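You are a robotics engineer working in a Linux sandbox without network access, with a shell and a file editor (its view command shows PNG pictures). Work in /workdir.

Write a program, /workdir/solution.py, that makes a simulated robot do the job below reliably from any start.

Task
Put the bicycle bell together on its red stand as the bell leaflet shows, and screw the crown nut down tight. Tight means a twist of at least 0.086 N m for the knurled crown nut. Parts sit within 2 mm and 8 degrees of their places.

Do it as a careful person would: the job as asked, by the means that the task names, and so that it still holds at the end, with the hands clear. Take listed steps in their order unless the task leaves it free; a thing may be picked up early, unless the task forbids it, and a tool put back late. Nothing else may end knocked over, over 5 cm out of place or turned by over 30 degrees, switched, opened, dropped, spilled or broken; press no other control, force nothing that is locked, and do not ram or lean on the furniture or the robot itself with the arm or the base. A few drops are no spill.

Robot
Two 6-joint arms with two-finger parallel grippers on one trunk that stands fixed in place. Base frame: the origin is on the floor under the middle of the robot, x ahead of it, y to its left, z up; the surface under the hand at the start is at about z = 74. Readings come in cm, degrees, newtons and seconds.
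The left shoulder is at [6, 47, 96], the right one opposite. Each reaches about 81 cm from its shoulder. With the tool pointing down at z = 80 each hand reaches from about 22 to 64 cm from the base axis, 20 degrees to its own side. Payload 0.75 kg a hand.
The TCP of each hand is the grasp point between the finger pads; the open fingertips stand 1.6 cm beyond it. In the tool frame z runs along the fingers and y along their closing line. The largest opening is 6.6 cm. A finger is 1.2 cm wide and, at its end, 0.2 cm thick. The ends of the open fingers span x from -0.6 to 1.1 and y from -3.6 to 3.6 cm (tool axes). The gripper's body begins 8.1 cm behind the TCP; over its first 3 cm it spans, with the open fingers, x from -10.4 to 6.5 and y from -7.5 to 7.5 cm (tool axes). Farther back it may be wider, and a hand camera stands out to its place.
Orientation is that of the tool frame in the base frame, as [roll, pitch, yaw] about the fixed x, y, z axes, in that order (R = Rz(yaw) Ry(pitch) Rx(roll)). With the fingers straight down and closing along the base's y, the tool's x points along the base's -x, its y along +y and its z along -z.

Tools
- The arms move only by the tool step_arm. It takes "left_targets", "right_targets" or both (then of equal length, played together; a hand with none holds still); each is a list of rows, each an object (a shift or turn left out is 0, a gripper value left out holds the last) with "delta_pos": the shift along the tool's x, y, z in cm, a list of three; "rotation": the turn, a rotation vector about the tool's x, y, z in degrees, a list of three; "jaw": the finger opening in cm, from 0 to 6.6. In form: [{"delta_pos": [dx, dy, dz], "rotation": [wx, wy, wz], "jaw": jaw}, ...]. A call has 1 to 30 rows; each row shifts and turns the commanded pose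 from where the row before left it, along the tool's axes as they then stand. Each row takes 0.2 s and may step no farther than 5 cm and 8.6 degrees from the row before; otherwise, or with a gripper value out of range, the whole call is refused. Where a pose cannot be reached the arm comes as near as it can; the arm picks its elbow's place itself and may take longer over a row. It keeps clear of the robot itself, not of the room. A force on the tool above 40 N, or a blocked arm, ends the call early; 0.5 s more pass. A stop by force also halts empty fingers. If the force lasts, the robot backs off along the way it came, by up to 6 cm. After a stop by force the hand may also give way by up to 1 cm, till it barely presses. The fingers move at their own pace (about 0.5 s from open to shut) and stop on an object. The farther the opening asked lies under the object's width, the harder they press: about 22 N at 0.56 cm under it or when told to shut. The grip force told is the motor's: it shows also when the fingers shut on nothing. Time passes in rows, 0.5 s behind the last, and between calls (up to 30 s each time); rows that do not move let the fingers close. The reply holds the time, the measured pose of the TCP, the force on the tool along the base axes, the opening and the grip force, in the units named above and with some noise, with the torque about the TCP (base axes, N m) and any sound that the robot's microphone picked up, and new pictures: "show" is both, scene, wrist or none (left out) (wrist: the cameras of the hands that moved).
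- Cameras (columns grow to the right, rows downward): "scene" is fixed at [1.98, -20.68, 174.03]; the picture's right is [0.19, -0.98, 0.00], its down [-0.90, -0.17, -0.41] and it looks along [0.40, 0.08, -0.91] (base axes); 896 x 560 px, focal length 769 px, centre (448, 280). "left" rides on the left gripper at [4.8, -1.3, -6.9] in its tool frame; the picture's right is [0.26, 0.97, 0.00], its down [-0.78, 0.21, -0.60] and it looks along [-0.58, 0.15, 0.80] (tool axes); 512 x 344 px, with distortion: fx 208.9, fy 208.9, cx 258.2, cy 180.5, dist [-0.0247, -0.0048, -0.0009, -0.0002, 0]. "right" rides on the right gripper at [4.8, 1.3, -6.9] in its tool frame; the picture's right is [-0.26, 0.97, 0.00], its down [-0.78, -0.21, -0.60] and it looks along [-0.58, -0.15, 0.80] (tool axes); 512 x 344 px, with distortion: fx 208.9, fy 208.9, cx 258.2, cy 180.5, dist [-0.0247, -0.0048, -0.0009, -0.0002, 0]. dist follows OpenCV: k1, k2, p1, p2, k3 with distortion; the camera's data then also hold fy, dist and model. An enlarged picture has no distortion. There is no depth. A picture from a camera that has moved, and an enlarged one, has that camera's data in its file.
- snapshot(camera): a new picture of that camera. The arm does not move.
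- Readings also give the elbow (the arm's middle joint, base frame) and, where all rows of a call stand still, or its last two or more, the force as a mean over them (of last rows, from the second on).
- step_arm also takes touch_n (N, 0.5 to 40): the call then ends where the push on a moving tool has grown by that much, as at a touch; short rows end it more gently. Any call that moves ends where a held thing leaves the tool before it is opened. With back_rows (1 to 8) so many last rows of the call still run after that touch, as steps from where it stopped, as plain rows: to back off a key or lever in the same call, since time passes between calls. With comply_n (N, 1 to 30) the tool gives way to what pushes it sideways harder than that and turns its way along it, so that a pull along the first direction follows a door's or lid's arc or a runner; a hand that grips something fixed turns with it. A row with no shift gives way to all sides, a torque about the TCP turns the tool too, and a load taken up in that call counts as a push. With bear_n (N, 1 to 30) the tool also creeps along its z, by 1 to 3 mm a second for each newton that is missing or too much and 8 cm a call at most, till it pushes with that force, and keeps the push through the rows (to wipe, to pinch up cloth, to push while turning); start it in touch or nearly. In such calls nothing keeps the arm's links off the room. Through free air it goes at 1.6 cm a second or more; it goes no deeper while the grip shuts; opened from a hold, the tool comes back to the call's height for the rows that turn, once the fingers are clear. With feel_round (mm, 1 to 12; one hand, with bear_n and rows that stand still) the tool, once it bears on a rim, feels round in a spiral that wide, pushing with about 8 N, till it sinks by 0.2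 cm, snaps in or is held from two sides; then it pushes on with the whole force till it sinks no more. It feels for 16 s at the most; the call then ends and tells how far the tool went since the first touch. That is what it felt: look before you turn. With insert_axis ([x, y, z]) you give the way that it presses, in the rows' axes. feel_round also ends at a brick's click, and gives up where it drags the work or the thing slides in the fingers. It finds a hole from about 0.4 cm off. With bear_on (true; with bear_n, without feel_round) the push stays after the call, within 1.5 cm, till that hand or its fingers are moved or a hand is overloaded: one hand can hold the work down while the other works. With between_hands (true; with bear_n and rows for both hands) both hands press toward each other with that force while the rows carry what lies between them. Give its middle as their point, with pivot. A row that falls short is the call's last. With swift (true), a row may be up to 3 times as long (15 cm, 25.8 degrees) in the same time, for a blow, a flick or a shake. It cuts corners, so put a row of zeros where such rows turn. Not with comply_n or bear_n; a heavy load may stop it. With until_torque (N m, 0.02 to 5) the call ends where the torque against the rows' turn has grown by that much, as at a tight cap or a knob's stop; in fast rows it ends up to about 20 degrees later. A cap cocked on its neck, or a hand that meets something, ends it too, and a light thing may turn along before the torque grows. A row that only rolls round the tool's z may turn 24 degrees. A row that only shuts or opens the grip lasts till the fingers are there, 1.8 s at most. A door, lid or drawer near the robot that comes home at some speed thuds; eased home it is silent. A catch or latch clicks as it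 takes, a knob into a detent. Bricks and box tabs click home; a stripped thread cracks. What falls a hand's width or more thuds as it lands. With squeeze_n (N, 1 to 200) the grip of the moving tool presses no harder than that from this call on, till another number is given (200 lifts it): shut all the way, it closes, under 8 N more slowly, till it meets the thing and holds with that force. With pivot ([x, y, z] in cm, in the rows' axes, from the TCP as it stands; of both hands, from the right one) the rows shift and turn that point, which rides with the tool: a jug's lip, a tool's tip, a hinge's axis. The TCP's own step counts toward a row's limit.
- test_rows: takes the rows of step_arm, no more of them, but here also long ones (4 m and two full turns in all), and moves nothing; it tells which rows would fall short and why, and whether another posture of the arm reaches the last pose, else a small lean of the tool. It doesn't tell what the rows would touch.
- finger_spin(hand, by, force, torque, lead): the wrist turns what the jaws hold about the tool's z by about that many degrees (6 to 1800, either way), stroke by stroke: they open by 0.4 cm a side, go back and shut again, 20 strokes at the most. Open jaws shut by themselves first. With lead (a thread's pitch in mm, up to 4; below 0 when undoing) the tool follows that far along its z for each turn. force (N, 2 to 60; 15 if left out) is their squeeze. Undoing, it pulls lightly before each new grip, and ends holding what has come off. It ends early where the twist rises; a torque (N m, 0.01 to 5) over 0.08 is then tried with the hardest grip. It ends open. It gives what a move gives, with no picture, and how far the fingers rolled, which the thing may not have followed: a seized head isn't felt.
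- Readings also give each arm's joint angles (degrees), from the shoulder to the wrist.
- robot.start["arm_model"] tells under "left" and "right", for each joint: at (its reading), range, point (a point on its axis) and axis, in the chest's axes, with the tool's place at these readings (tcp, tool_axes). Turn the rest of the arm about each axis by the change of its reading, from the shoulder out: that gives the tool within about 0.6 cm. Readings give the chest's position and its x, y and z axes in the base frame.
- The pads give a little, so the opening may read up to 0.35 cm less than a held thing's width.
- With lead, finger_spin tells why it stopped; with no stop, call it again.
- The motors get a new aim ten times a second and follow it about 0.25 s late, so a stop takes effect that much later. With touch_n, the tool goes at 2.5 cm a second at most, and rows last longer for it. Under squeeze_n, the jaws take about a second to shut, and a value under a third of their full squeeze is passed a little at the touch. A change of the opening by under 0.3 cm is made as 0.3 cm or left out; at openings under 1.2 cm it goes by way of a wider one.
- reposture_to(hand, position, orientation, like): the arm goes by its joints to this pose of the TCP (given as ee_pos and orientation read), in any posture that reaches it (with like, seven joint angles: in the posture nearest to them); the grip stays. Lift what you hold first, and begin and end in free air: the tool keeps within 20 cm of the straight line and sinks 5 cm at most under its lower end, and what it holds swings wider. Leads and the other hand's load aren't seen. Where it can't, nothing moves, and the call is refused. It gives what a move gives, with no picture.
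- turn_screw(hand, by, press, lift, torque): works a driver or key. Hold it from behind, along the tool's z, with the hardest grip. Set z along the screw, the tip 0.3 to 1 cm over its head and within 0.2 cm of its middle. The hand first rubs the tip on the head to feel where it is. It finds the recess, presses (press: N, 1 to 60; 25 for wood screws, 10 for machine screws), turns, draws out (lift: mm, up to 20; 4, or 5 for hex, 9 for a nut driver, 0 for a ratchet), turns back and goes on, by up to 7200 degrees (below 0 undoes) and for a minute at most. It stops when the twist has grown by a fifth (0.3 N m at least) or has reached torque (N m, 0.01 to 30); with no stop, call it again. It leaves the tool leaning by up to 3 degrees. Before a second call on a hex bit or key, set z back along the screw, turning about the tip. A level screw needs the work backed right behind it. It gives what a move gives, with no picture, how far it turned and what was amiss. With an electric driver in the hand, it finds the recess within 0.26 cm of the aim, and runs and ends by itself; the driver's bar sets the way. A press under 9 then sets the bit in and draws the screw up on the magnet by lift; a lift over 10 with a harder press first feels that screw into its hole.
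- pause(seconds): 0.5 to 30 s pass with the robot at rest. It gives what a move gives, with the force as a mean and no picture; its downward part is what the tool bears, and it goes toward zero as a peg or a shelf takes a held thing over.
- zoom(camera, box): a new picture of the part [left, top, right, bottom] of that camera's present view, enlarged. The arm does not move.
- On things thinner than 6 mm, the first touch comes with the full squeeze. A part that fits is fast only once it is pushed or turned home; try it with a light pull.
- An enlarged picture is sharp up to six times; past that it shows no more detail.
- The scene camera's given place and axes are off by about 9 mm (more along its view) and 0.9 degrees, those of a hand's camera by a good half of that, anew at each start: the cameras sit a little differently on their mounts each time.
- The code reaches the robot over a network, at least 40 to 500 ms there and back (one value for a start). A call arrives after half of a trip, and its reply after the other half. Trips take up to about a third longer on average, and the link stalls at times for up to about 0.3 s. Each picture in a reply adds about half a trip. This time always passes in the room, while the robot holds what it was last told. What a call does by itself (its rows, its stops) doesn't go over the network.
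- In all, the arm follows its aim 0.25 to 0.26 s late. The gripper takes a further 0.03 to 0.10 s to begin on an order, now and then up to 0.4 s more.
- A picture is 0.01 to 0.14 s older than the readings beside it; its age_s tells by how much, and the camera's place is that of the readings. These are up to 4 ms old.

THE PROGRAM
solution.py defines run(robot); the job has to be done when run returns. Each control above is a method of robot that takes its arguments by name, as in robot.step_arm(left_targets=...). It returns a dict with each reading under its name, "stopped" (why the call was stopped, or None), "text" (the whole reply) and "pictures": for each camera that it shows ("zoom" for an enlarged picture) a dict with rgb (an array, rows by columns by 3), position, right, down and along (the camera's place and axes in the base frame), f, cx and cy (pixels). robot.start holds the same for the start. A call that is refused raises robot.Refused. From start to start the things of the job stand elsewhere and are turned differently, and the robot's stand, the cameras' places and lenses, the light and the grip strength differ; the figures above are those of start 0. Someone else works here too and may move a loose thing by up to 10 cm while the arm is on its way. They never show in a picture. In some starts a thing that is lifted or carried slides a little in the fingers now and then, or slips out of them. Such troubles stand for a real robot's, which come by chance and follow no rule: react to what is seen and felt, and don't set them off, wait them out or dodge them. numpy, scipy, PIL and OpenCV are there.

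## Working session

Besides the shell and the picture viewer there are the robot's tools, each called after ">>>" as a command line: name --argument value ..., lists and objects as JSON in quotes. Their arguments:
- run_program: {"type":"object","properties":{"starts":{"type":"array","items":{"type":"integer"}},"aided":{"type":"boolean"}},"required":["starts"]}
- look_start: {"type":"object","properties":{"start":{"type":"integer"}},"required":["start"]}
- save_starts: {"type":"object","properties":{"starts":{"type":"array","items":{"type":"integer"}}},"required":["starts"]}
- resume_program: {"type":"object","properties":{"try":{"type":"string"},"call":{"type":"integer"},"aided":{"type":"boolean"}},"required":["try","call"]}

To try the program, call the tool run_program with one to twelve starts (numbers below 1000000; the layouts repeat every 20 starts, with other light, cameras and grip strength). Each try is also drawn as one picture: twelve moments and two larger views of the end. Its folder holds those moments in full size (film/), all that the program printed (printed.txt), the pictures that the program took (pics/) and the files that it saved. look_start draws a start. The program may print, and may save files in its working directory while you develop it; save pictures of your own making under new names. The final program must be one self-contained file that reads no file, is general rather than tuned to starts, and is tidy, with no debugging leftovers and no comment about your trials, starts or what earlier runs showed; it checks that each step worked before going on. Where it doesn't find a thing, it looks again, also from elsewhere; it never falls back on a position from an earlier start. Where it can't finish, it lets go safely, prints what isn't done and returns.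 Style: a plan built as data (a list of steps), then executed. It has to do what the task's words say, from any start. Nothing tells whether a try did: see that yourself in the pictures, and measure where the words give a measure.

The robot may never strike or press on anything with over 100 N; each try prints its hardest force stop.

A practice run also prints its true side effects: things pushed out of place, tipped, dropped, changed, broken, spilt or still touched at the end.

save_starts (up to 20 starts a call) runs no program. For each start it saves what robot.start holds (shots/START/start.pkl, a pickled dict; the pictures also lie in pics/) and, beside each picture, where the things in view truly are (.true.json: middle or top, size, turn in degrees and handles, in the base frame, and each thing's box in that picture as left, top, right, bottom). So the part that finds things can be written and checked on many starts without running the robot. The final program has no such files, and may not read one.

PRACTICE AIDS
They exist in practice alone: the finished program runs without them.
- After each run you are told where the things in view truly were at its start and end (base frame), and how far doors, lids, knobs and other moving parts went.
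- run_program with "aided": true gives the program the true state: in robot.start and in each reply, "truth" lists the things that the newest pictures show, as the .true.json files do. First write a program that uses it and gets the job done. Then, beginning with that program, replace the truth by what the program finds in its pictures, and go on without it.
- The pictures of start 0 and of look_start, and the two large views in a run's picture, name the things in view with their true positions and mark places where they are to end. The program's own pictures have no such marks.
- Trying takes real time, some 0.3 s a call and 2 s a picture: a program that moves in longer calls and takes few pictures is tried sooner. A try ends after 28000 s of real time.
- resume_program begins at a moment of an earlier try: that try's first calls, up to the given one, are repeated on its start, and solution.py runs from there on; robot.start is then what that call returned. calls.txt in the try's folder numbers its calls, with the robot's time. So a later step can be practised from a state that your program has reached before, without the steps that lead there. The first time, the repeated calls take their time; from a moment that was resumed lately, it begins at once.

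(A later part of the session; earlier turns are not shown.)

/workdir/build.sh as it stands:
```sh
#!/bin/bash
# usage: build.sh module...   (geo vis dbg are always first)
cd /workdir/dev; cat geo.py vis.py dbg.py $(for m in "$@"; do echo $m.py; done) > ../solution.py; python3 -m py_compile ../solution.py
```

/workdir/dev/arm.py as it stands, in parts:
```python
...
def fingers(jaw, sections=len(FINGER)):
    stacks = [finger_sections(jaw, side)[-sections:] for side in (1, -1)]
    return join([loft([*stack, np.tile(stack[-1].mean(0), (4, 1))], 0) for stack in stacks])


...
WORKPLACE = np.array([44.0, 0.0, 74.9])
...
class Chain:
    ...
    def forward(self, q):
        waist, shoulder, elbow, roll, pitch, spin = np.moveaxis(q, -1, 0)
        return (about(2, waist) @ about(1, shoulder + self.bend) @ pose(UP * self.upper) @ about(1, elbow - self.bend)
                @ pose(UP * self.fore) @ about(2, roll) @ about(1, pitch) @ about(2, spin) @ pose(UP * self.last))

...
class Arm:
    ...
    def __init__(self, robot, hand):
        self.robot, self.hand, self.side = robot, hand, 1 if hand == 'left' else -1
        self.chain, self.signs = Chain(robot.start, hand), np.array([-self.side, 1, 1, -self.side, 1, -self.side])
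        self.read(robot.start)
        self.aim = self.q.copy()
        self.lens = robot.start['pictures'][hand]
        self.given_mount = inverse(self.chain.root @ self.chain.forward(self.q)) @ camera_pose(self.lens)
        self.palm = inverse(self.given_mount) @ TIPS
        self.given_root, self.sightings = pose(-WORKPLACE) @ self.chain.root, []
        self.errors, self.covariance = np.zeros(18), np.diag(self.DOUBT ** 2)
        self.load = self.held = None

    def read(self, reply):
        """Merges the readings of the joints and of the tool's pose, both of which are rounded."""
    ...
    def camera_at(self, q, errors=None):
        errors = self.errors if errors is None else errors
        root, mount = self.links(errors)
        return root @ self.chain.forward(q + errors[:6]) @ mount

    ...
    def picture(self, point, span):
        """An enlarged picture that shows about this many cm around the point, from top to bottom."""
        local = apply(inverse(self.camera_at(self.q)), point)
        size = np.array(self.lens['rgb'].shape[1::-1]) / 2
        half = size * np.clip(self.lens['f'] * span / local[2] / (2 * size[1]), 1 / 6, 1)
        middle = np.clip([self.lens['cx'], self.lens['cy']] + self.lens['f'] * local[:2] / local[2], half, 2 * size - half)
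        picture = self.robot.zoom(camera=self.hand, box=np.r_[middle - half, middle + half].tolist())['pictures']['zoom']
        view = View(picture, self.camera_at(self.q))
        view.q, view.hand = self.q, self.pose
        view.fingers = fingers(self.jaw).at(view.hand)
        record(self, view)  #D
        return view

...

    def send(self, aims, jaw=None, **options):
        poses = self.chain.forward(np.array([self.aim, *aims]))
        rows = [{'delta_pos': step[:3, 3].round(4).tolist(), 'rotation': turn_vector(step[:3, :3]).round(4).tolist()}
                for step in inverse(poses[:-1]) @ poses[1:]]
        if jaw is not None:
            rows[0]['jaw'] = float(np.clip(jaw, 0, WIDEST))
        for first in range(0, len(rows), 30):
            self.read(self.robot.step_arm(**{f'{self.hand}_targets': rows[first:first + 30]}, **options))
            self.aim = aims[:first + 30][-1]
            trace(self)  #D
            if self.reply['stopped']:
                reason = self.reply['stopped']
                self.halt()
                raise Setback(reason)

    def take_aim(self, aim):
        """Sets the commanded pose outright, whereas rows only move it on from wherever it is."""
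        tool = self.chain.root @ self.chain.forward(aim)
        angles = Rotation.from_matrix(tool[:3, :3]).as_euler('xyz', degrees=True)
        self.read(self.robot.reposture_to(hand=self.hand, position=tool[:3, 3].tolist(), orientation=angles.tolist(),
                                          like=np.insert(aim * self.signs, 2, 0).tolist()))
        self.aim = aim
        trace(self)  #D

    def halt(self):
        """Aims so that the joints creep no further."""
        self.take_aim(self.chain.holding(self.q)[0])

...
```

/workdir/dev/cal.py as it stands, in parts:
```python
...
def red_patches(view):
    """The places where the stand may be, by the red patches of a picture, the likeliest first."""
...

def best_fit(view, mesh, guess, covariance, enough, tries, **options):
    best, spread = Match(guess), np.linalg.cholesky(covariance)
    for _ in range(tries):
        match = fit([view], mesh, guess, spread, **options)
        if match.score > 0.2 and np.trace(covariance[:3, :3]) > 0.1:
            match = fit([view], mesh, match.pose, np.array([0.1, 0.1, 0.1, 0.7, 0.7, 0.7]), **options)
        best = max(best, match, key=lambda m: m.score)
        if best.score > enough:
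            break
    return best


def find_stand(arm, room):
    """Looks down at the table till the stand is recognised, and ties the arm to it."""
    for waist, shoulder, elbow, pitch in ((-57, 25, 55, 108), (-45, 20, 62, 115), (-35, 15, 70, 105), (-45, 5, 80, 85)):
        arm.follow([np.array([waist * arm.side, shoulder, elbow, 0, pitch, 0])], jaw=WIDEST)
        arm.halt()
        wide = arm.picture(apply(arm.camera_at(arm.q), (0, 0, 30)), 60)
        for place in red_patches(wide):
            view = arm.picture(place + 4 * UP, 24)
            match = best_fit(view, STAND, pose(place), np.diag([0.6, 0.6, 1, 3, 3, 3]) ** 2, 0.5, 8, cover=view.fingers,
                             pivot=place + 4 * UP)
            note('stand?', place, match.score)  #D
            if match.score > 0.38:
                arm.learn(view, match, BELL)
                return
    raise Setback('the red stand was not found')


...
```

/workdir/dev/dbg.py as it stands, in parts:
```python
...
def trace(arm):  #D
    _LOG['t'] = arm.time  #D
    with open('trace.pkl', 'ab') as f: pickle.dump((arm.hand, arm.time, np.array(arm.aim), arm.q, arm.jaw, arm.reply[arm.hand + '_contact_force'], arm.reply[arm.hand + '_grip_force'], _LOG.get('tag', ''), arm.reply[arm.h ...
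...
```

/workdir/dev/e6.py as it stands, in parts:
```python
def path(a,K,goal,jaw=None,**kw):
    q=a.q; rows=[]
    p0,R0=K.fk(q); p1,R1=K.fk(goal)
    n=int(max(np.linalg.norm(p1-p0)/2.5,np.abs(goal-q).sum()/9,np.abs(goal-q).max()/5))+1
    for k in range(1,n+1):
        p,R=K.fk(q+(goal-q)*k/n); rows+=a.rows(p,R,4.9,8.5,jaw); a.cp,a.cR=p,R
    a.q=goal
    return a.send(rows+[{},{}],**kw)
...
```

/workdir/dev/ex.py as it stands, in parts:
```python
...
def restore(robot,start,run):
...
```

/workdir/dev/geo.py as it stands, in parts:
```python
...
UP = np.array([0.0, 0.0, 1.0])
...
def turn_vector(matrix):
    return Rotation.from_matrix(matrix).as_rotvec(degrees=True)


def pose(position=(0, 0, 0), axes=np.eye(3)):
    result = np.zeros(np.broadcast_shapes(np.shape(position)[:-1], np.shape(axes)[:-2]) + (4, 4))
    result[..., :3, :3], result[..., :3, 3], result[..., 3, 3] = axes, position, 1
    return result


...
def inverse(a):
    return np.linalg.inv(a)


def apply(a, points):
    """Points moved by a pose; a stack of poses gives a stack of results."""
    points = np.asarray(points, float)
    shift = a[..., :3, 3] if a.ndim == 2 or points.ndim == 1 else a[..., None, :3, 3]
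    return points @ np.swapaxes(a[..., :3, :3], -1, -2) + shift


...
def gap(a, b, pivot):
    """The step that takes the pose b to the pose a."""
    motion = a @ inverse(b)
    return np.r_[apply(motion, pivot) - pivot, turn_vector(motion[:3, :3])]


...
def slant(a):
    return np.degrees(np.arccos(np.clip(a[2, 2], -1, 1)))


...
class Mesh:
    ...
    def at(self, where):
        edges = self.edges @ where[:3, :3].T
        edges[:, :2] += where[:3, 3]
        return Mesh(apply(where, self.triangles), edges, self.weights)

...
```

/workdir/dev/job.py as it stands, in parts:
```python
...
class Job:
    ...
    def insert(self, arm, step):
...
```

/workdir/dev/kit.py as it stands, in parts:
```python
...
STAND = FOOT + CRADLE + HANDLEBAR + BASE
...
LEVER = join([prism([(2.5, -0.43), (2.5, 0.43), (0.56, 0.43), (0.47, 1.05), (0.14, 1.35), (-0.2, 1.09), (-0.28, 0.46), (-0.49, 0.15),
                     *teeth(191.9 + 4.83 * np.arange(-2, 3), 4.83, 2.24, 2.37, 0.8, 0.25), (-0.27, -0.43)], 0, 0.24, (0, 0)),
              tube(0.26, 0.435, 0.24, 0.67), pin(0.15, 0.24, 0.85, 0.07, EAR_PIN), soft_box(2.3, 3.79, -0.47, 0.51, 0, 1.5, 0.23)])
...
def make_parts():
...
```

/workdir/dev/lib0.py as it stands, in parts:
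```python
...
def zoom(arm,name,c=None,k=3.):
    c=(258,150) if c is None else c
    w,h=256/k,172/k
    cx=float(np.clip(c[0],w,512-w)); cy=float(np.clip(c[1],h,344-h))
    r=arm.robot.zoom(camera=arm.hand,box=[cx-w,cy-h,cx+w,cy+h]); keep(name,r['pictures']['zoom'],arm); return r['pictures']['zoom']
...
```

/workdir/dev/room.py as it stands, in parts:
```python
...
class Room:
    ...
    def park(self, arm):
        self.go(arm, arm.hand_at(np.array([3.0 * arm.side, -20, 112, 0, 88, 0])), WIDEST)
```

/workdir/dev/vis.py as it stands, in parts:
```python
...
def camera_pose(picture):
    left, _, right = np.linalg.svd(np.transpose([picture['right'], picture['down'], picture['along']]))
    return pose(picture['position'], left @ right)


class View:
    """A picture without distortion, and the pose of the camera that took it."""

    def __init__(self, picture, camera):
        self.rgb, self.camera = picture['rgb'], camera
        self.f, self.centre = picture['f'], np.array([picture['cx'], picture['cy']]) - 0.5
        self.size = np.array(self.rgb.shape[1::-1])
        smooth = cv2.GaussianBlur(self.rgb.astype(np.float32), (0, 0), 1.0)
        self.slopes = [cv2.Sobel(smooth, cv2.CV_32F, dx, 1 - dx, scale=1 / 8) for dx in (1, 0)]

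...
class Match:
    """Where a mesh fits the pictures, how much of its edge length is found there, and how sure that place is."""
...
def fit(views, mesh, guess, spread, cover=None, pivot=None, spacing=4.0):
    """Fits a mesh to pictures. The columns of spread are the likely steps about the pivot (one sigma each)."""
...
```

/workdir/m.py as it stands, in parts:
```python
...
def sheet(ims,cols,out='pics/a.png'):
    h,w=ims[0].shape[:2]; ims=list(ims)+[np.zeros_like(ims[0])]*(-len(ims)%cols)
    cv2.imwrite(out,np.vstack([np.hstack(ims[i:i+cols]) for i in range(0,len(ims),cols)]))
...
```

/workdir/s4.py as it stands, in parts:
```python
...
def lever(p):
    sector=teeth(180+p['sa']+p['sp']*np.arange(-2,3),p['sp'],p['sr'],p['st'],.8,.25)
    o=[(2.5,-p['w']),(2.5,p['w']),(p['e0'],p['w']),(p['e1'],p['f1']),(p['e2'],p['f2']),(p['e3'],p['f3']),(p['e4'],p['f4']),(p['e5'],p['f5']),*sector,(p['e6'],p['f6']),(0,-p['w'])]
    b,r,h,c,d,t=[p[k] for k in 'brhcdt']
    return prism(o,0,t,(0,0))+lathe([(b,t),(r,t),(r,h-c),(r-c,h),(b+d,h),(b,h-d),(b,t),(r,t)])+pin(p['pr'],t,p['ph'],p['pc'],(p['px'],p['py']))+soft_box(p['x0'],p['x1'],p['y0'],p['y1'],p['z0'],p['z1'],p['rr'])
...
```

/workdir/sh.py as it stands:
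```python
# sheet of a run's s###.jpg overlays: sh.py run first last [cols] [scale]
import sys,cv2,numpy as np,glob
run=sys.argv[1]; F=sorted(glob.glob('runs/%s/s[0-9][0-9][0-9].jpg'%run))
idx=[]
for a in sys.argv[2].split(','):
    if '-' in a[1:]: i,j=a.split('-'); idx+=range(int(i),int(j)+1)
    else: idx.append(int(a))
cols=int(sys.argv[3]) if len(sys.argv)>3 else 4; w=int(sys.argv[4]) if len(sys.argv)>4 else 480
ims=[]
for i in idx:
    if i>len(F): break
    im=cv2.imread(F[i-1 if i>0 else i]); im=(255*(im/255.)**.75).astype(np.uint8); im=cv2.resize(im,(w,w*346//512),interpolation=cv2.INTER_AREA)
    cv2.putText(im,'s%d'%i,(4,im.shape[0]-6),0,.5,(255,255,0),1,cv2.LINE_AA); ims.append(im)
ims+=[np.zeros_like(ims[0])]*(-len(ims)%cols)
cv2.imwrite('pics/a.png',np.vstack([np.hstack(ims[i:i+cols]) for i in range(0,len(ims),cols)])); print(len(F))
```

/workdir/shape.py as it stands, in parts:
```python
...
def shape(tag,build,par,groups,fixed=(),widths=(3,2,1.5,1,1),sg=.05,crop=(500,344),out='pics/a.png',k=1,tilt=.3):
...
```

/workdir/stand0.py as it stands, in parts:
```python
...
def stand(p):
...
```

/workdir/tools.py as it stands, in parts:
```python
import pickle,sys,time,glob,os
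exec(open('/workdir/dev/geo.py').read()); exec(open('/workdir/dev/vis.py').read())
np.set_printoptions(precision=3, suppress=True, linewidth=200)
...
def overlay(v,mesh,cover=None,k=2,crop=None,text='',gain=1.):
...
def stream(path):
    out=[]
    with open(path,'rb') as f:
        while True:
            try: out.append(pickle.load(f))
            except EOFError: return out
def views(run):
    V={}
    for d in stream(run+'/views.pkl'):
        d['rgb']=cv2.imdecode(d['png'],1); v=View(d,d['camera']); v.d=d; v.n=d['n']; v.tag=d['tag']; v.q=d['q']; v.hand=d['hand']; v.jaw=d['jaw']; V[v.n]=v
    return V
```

```bash
cd /workdir
python3 sh.py 019_start11 27-38 4 480
```

```text
41
```

View /workdir/pics/a.png

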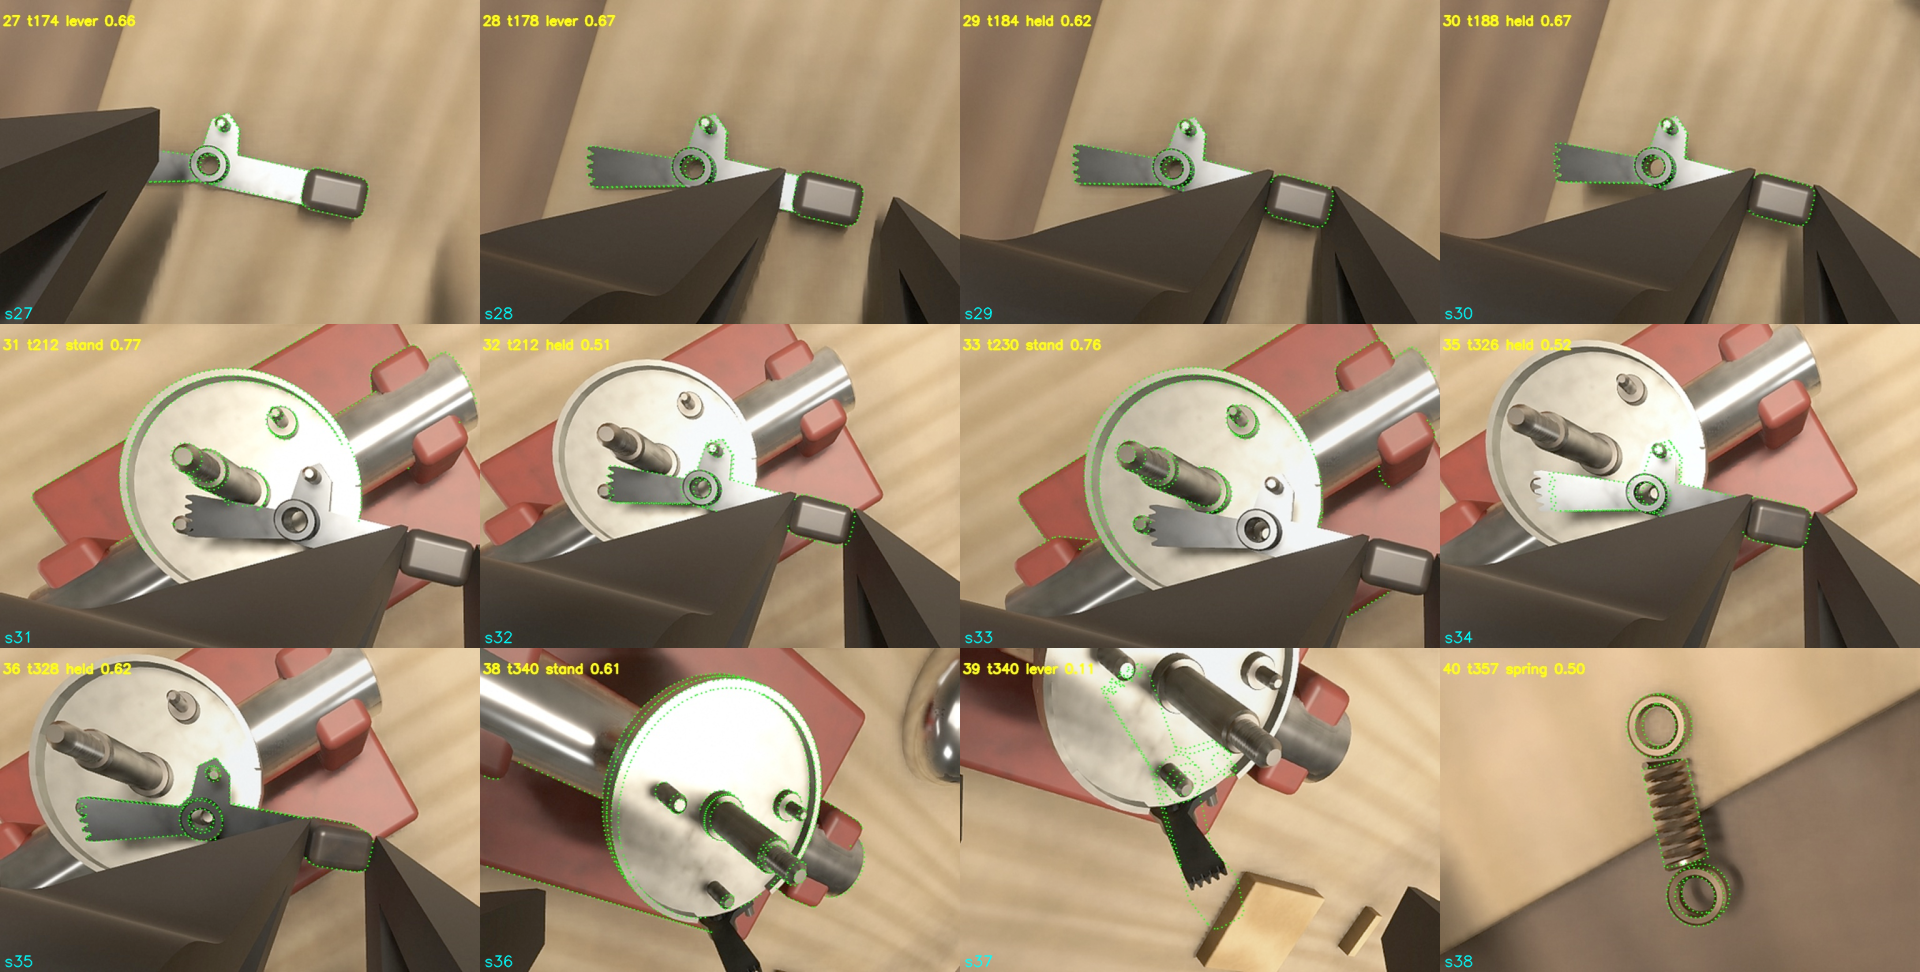

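```bash
cd /workdir && export OMP_NUM_THREADS=1 OPENBLAS_NUM_THREADS=1 && cat > t0.py <<'E'
import os,sys; sys.path.insert(0,'/workdir')
from m import *
os.makedirs('/tmp/w',exist_ok=True)
for f in ('dbg','arm','kit','room','cal','job'): exec(open('/workdir/dev/%s.py'%f).read())
def note(*a): print(*['%.3f'%x if isinstance(x,float) else x for x in a])
def show(*a): pass
P=make_parts()
def inhand(v):
    w=View(v.d,inverse(v.hand)@v.camera); w.n=v.n; w.jaw=v.jaw; return w
E
cat > t1.py <<'E'
from t0 import *
V=views('runs/019_start11'); lever=P['lever']
v=inhand(V[30]); best=None
cands=[fit([v],LEVER,inverse(g),np.array([.15,.1,.15,3,3,3]),fingers(v.jaw),np.zeros(3)) for g,w in zip(lever.grips,lever.widths) if w>1 and 20<180-slant(g)<38]
h=max(cands,key=lambda m:m.score).pose; ims=[]
for n in (30,32,35):
    v=inhand(V[n]); ms=[]
    for k in range(8):
        m=fit([v],LEVER,h,np.array([.2,.05,.25,6,8,4]),fingers(v.jaw),np.zeros(3)); m=fit([v],LEVER,m.pose,np.array([.06,.03,.1,3,3,2]),fingers(v.jaw),np.zeros(3)); ms.append(m)
        print(n,'%.3f'%m.score,gap(m.pose,h,np.zeros(3)),m.pose[:3,3])
    m=max(ms,key=lambda m:m.score); ims.append(overlay(v,LEVER.at(m.pose),fingers(v.jaw),1.5))
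ims.append(cv2.resize(V[34].rgb[:,:,::-1],None,fx=1.5,fy=1.5)); sheet(ims,2)
T=[t for t in stream('runs/019_start11/trace.pkl') if 183<t[1]<232]
for t in T: print(t[1],t[4],t[5],t[6])
E
python3 t1.py
```

```text
30 0.677 [ 0.011 -0.001 -0.027 -0.336 -0.29  -0.086] [-0.413 -3.048  0.586]
30 0.677 [ 0.011 -0.001 -0.027 -0.336 -0.29  -0.086] [-0.413 -3.048  0.586]
30 0.677 [ 0.011 -0.001 -0.027 -0.336 -0.29  -0.086] [-0.413 -3.048  0.586]
30 0.677 [ 0.011 -0.001 -0.027 -0.336 -0.29  -0.086] [-0.413 -3.048  0.586]
30 0.677 [ 0.011 -0.001 -0.027 -0.336 -0.29  -0.086] [-0.413 -3.048  0.586]
30 0.677 [ 0.011 -0.001 -0.027 -0.336 -0.29  -0.086] [-0.413 -3.048  0.586]
30 0.677 [ 0.011 -0.001 -0.027 -0.336 -0.29  -0.086] [-0.413 -3.048  0.586]
30 0.677 [ 0.011 -0.001 -0.027 -0.336 -0.29  -0.086] [-0.413 -3.048  0.586]
32 0.646 [-0.102  0.008  0.396 -1.863  2.18  -1.151] [-0.553 -3.013  1.108]
32 0.644 [-0.097  0.013  0.386 -1.799  2.145 -1.104] [-0.547 -3.009  1.095]
32 0.639 [-0.098  0.012  0.387 -1.861  2.127 -1.126] [-0.549 -3.009  1.099]
32 0.658 [-0.103  0.013  0.396 -1.646  2.18  -1.042] [-0.549 -3.011  1.097]
32 0.641 [-0.1    0.01   0.394 -1.831  2.228 -1.142] [-0.551 -3.011  1.105]
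32 0.638 [-0.098  0.012  0.388 -1.805  2.182 -1.127] [-0.548 -3.01   1.097]
32 0.641 [-0.099  0.012  0.389 -1.803  2.161 -1.106] [-0.548 -3.01   1.099]
32 0.636 [-0.099  0.011  0.389 -1.82   2.066 -1.086] [-0.549 -3.011  1.098]
35 0.674 [-0.099 -0.09   0.367  7.698  2.823  1.724] [-0.401 -3.206  0.567]
35 0.678 [-0.097 -0.089  0.367  7.72   2.852  1.721] [-0.4   -3.205  0.566]
35 0.677 [-0.096 -0.09   0.364  7.652  2.791  1.69 ] [-0.401 -3.205  0.566]
35 0.670 [-0.1   -0.09   0.368  7.724  2.825  1.742] [-0.402 -3.206  0.567]
35 0.673 [-0.098 -0.089  0.364  7.666  2.803  1.719] [-0.401 -3.204  0.565]
35 0.678 [-0.097 -0.089  0.367  7.717  2.851  1.719] [-0.4   -3.205  0.566]
35 0.680 [-0.099 -0.089  0.37   7.75   2.868  1.737] [-0.401 -3.205  0.567]
35 0.671 [-0.099 -0.09   0.366  7.684  2.772  1.726] [-0.402 -3.206  0.567]
184.1 1.45 [-4.7, 2.0, 3.1] 9.3
187.4 1.45 [9.1, -5.1, -6.1] 9.6
188.4 1.45 [-4.1, 2.2, -0.5] 9.6
196.4 1.45 [-7.6, 6.8, -0.6] 9.4
203.2 1.42 [-5.8, 7.6, -1.1] 8.9
210.0 1.42 [-5.3, 7.9, 1.8] 8.6
211.8 1.42 [-5.1, 10.5, 1.7] 9.6
212.8 1.42 [1.7, -4.0, -0.1] 8.7
215.1 1.42 [-6.3, 12.0, 1.7] 8.9
216.1 1.42 [4.1, -10.8, -0.8] 8.3
218.4 1.42 [3.6, -9.4, -1.4] 8.0
220.8 1.42 [3.9, -9.5, -1.6] 9.2
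223.1 1.42 [3.9, -8.5, -1.5] 8.5
225.4 1.42 [4.0, -7.4, -1.7] 9.0
227.7 1.42 [3.4, -6.5, -2.1] 9.5
230.0 1.42 [2.9, -5.2, -2.3] 9.0
```

View /workdir/pics/a.png

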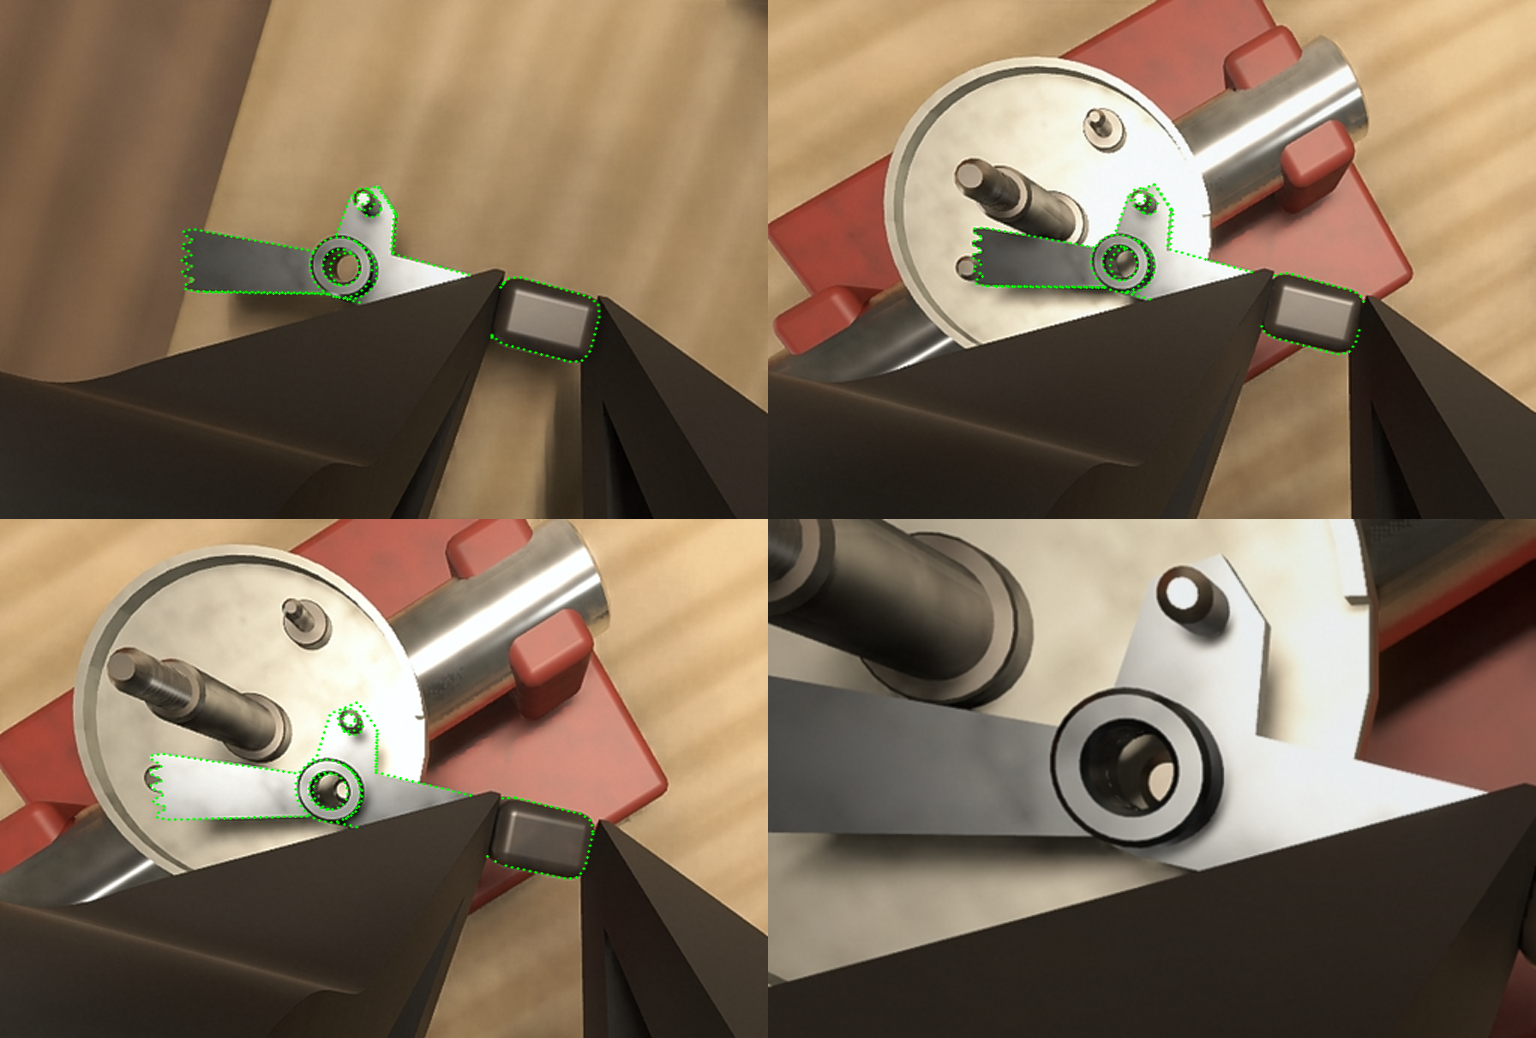

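```bash
cd /workdir
python3 - <<'E'
p='/workdir/dev/vis.py'; s=open(p).read()
s=s.replace('''class View:
    """A picture without distortion''','''def enlarge(robot, name, camera, point, span):
    """A picture from the camera of this name and pose that shows about this many cm around the point."""
    lens, local = robot.start['pictures'][name], apply(inverse(camera), point)
    size = np.array(lens['rgb'].shape[1::-1]) / 2
    half = size * np.clip(lens['f'] * span / local[2] / (2 * size[1]), 1 / 6, 1)
    middle = np.clip([lens['cx'], lens['cy']] + lens['f'] * local[:2] / local[2], half, 2 * size - half)
    return View(robot.zoom(camera=name, box=np.r_[middle - half, middle + half].tolist())['pictures']['zoom'], camera)


class View:
    """A picture without distortion''')
s+='''

def best_fit(view, mesh, guess, covariance, enough, tries, **options):
    best, spread = Match(guess), np.linalg.cholesky(covariance)
    for _ in range(tries):
        match = fit([view], mesh, guess, spread, **options)
        if match.score > 0.2 and np.trace(covariance[:3, :3]) > 0.1:
            match = fit([view], mesh, match.pose, np.array([0.1, 0.1, 0.1, 0.7, 0.7, 0.7]), **options)
        best = max(best, match, key=lambda m: m.score)
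        if best.score > enough:
            break
    return best
'''
open(p,'w').write(s)
p='/workdir/dev/cal.py'; s=open(p).read()
i=s.index('def best_fit'); j=s.index('def find_stand'); s=s[:i]+s[j:]
s=s.replace('''def find_stand(arm, room):''','''def place_overhead(robot):
    """The pose of the scene camera in the world, or None if it doesn't show the stand."""
    camera = pose(-WORKPLACE) @ camera_pose(robot.start['pictures']['scene'])
    for place in red_patches(enlarge(robot, 'scene', camera, np.zeros(3), 45)):
        view = enlarge(robot, 'scene', camera, place + 4 * UP, 18)
        match = best_fit(view, STAND, pose(place), np.diag([0.6, 0.6, 0.8, 0.6, 0.6, 1]) ** 2, 0.45, 6, pivot=place + 4 * UP)
        note('overhead', place, match.score, gap(match.pose, pose(), np.zeros(3)))  #D
        view.n = 0; show(view, STAND.at(match.pose), 'stand %.2f' % match.score)  #D
        if match.score > 0.35:
            return inverse(match.pose) @ camera
    return None


def find_stand(arm, room):''')
open(p,'w').write(s)
p='/workdir/dev/arm.py'; s=open(p).read()
i=s.index("        local = apply(inverse(self.camera_at(self.q)), point)"); j=s.index("        view.q, view.hand = self.q, self.pose")
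s=s[:i]+"        view = enlarge(self.robot, self.hand, self.camera_at(self.q), point, span)\n"+s[j:]
s=s.replace("""        self.lens = robot.start['pictures'][hand]
""","").replace("camera_pose(self.lens)","camera_pose(robot.start['pictures'][hand])")
s=s.replace('''        self.read(self.robot.reposture_to(hand=self.hand, position=tool[:3, 3].tolist(), orientation=angles.tolist(),
                                          like=np.insert(aim * self.signs, 2, 0).tolist()))
        self.aim = aim
''','''        try:
            self.read(self.robot.reposture_to(hand=self.hand, position=tool[:3, 3].tolist(), orientation=angles.tolist(),
                                              like=np.insert(aim * self.signs, 2, 0).tolist()))
        except self.robot.Refused:
            note('   refused')  #D
            self.read(self.robot.step_arm(**{f'{self.hand}_targets': self.rows(np.linspace(self.aim, aim, 4)[1:])}))
        self.aim = aim
''')
s=s.replace('''    def send(self, aims, jaw=None, **options):
        poses = self.chain.forward(np.array([self.aim, *aims]))
        rows = [{'delta_pos': step[:3, 3].round(4).tolist(), 'rotation': turn_vector(step[:3, :3]).round(4).tolist()}
                for step in inverse(poses[:-1]) @ poses[1:]]
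''','''    def rows(self, aims):
        poses = self.chain.forward(np.array([self.aim, *aims]))
        return [{'delta_pos': step[:3, 3].round(4).tolist(), 'rotation': turn_vector(step[:3, :3]).round(4).tolist()}
                for step in inverse(poses[:-1]) @ poses[1:]]

    def send(self, aims, jaw=None, **options):
        rows = self.rows(aims)
''')
open(p,'w').write(s)
E
cat > dev/e16.py <<'E'
def run(robot):
    job=Job(robot)
    for a in job.arms: a.halt(); job.room.park(a)
    cam=place_overhead(robot)
    T={t['name']:t for t in robot.start['truth']+robot.snapshot(camera='scene')['truth']}
    out=[]
    for span,pts in ((27,[(x,y) for x in (-11,8) for y in (-24,13)]),(20,[(x,y) for x in (-13,-1,11) for y in (-29,-6,17)])):
        for x,y in pts:
            v=enlarge(robot,'scene',cam,np.array([x,y,0.]),span)
            out.append(dict(png=cv2.imencode('.png',v.rgb)[1],f=v.f,cx=v.centre[0]+.5,cy=v.centre[1]+.5,camera=cam,span=span,at=(x,y)))
    pickle.dump((T,out),open('tiles.pkl','wb'))
E
./build.sh arm kit room cal job e16
```

```text
(no output)
```

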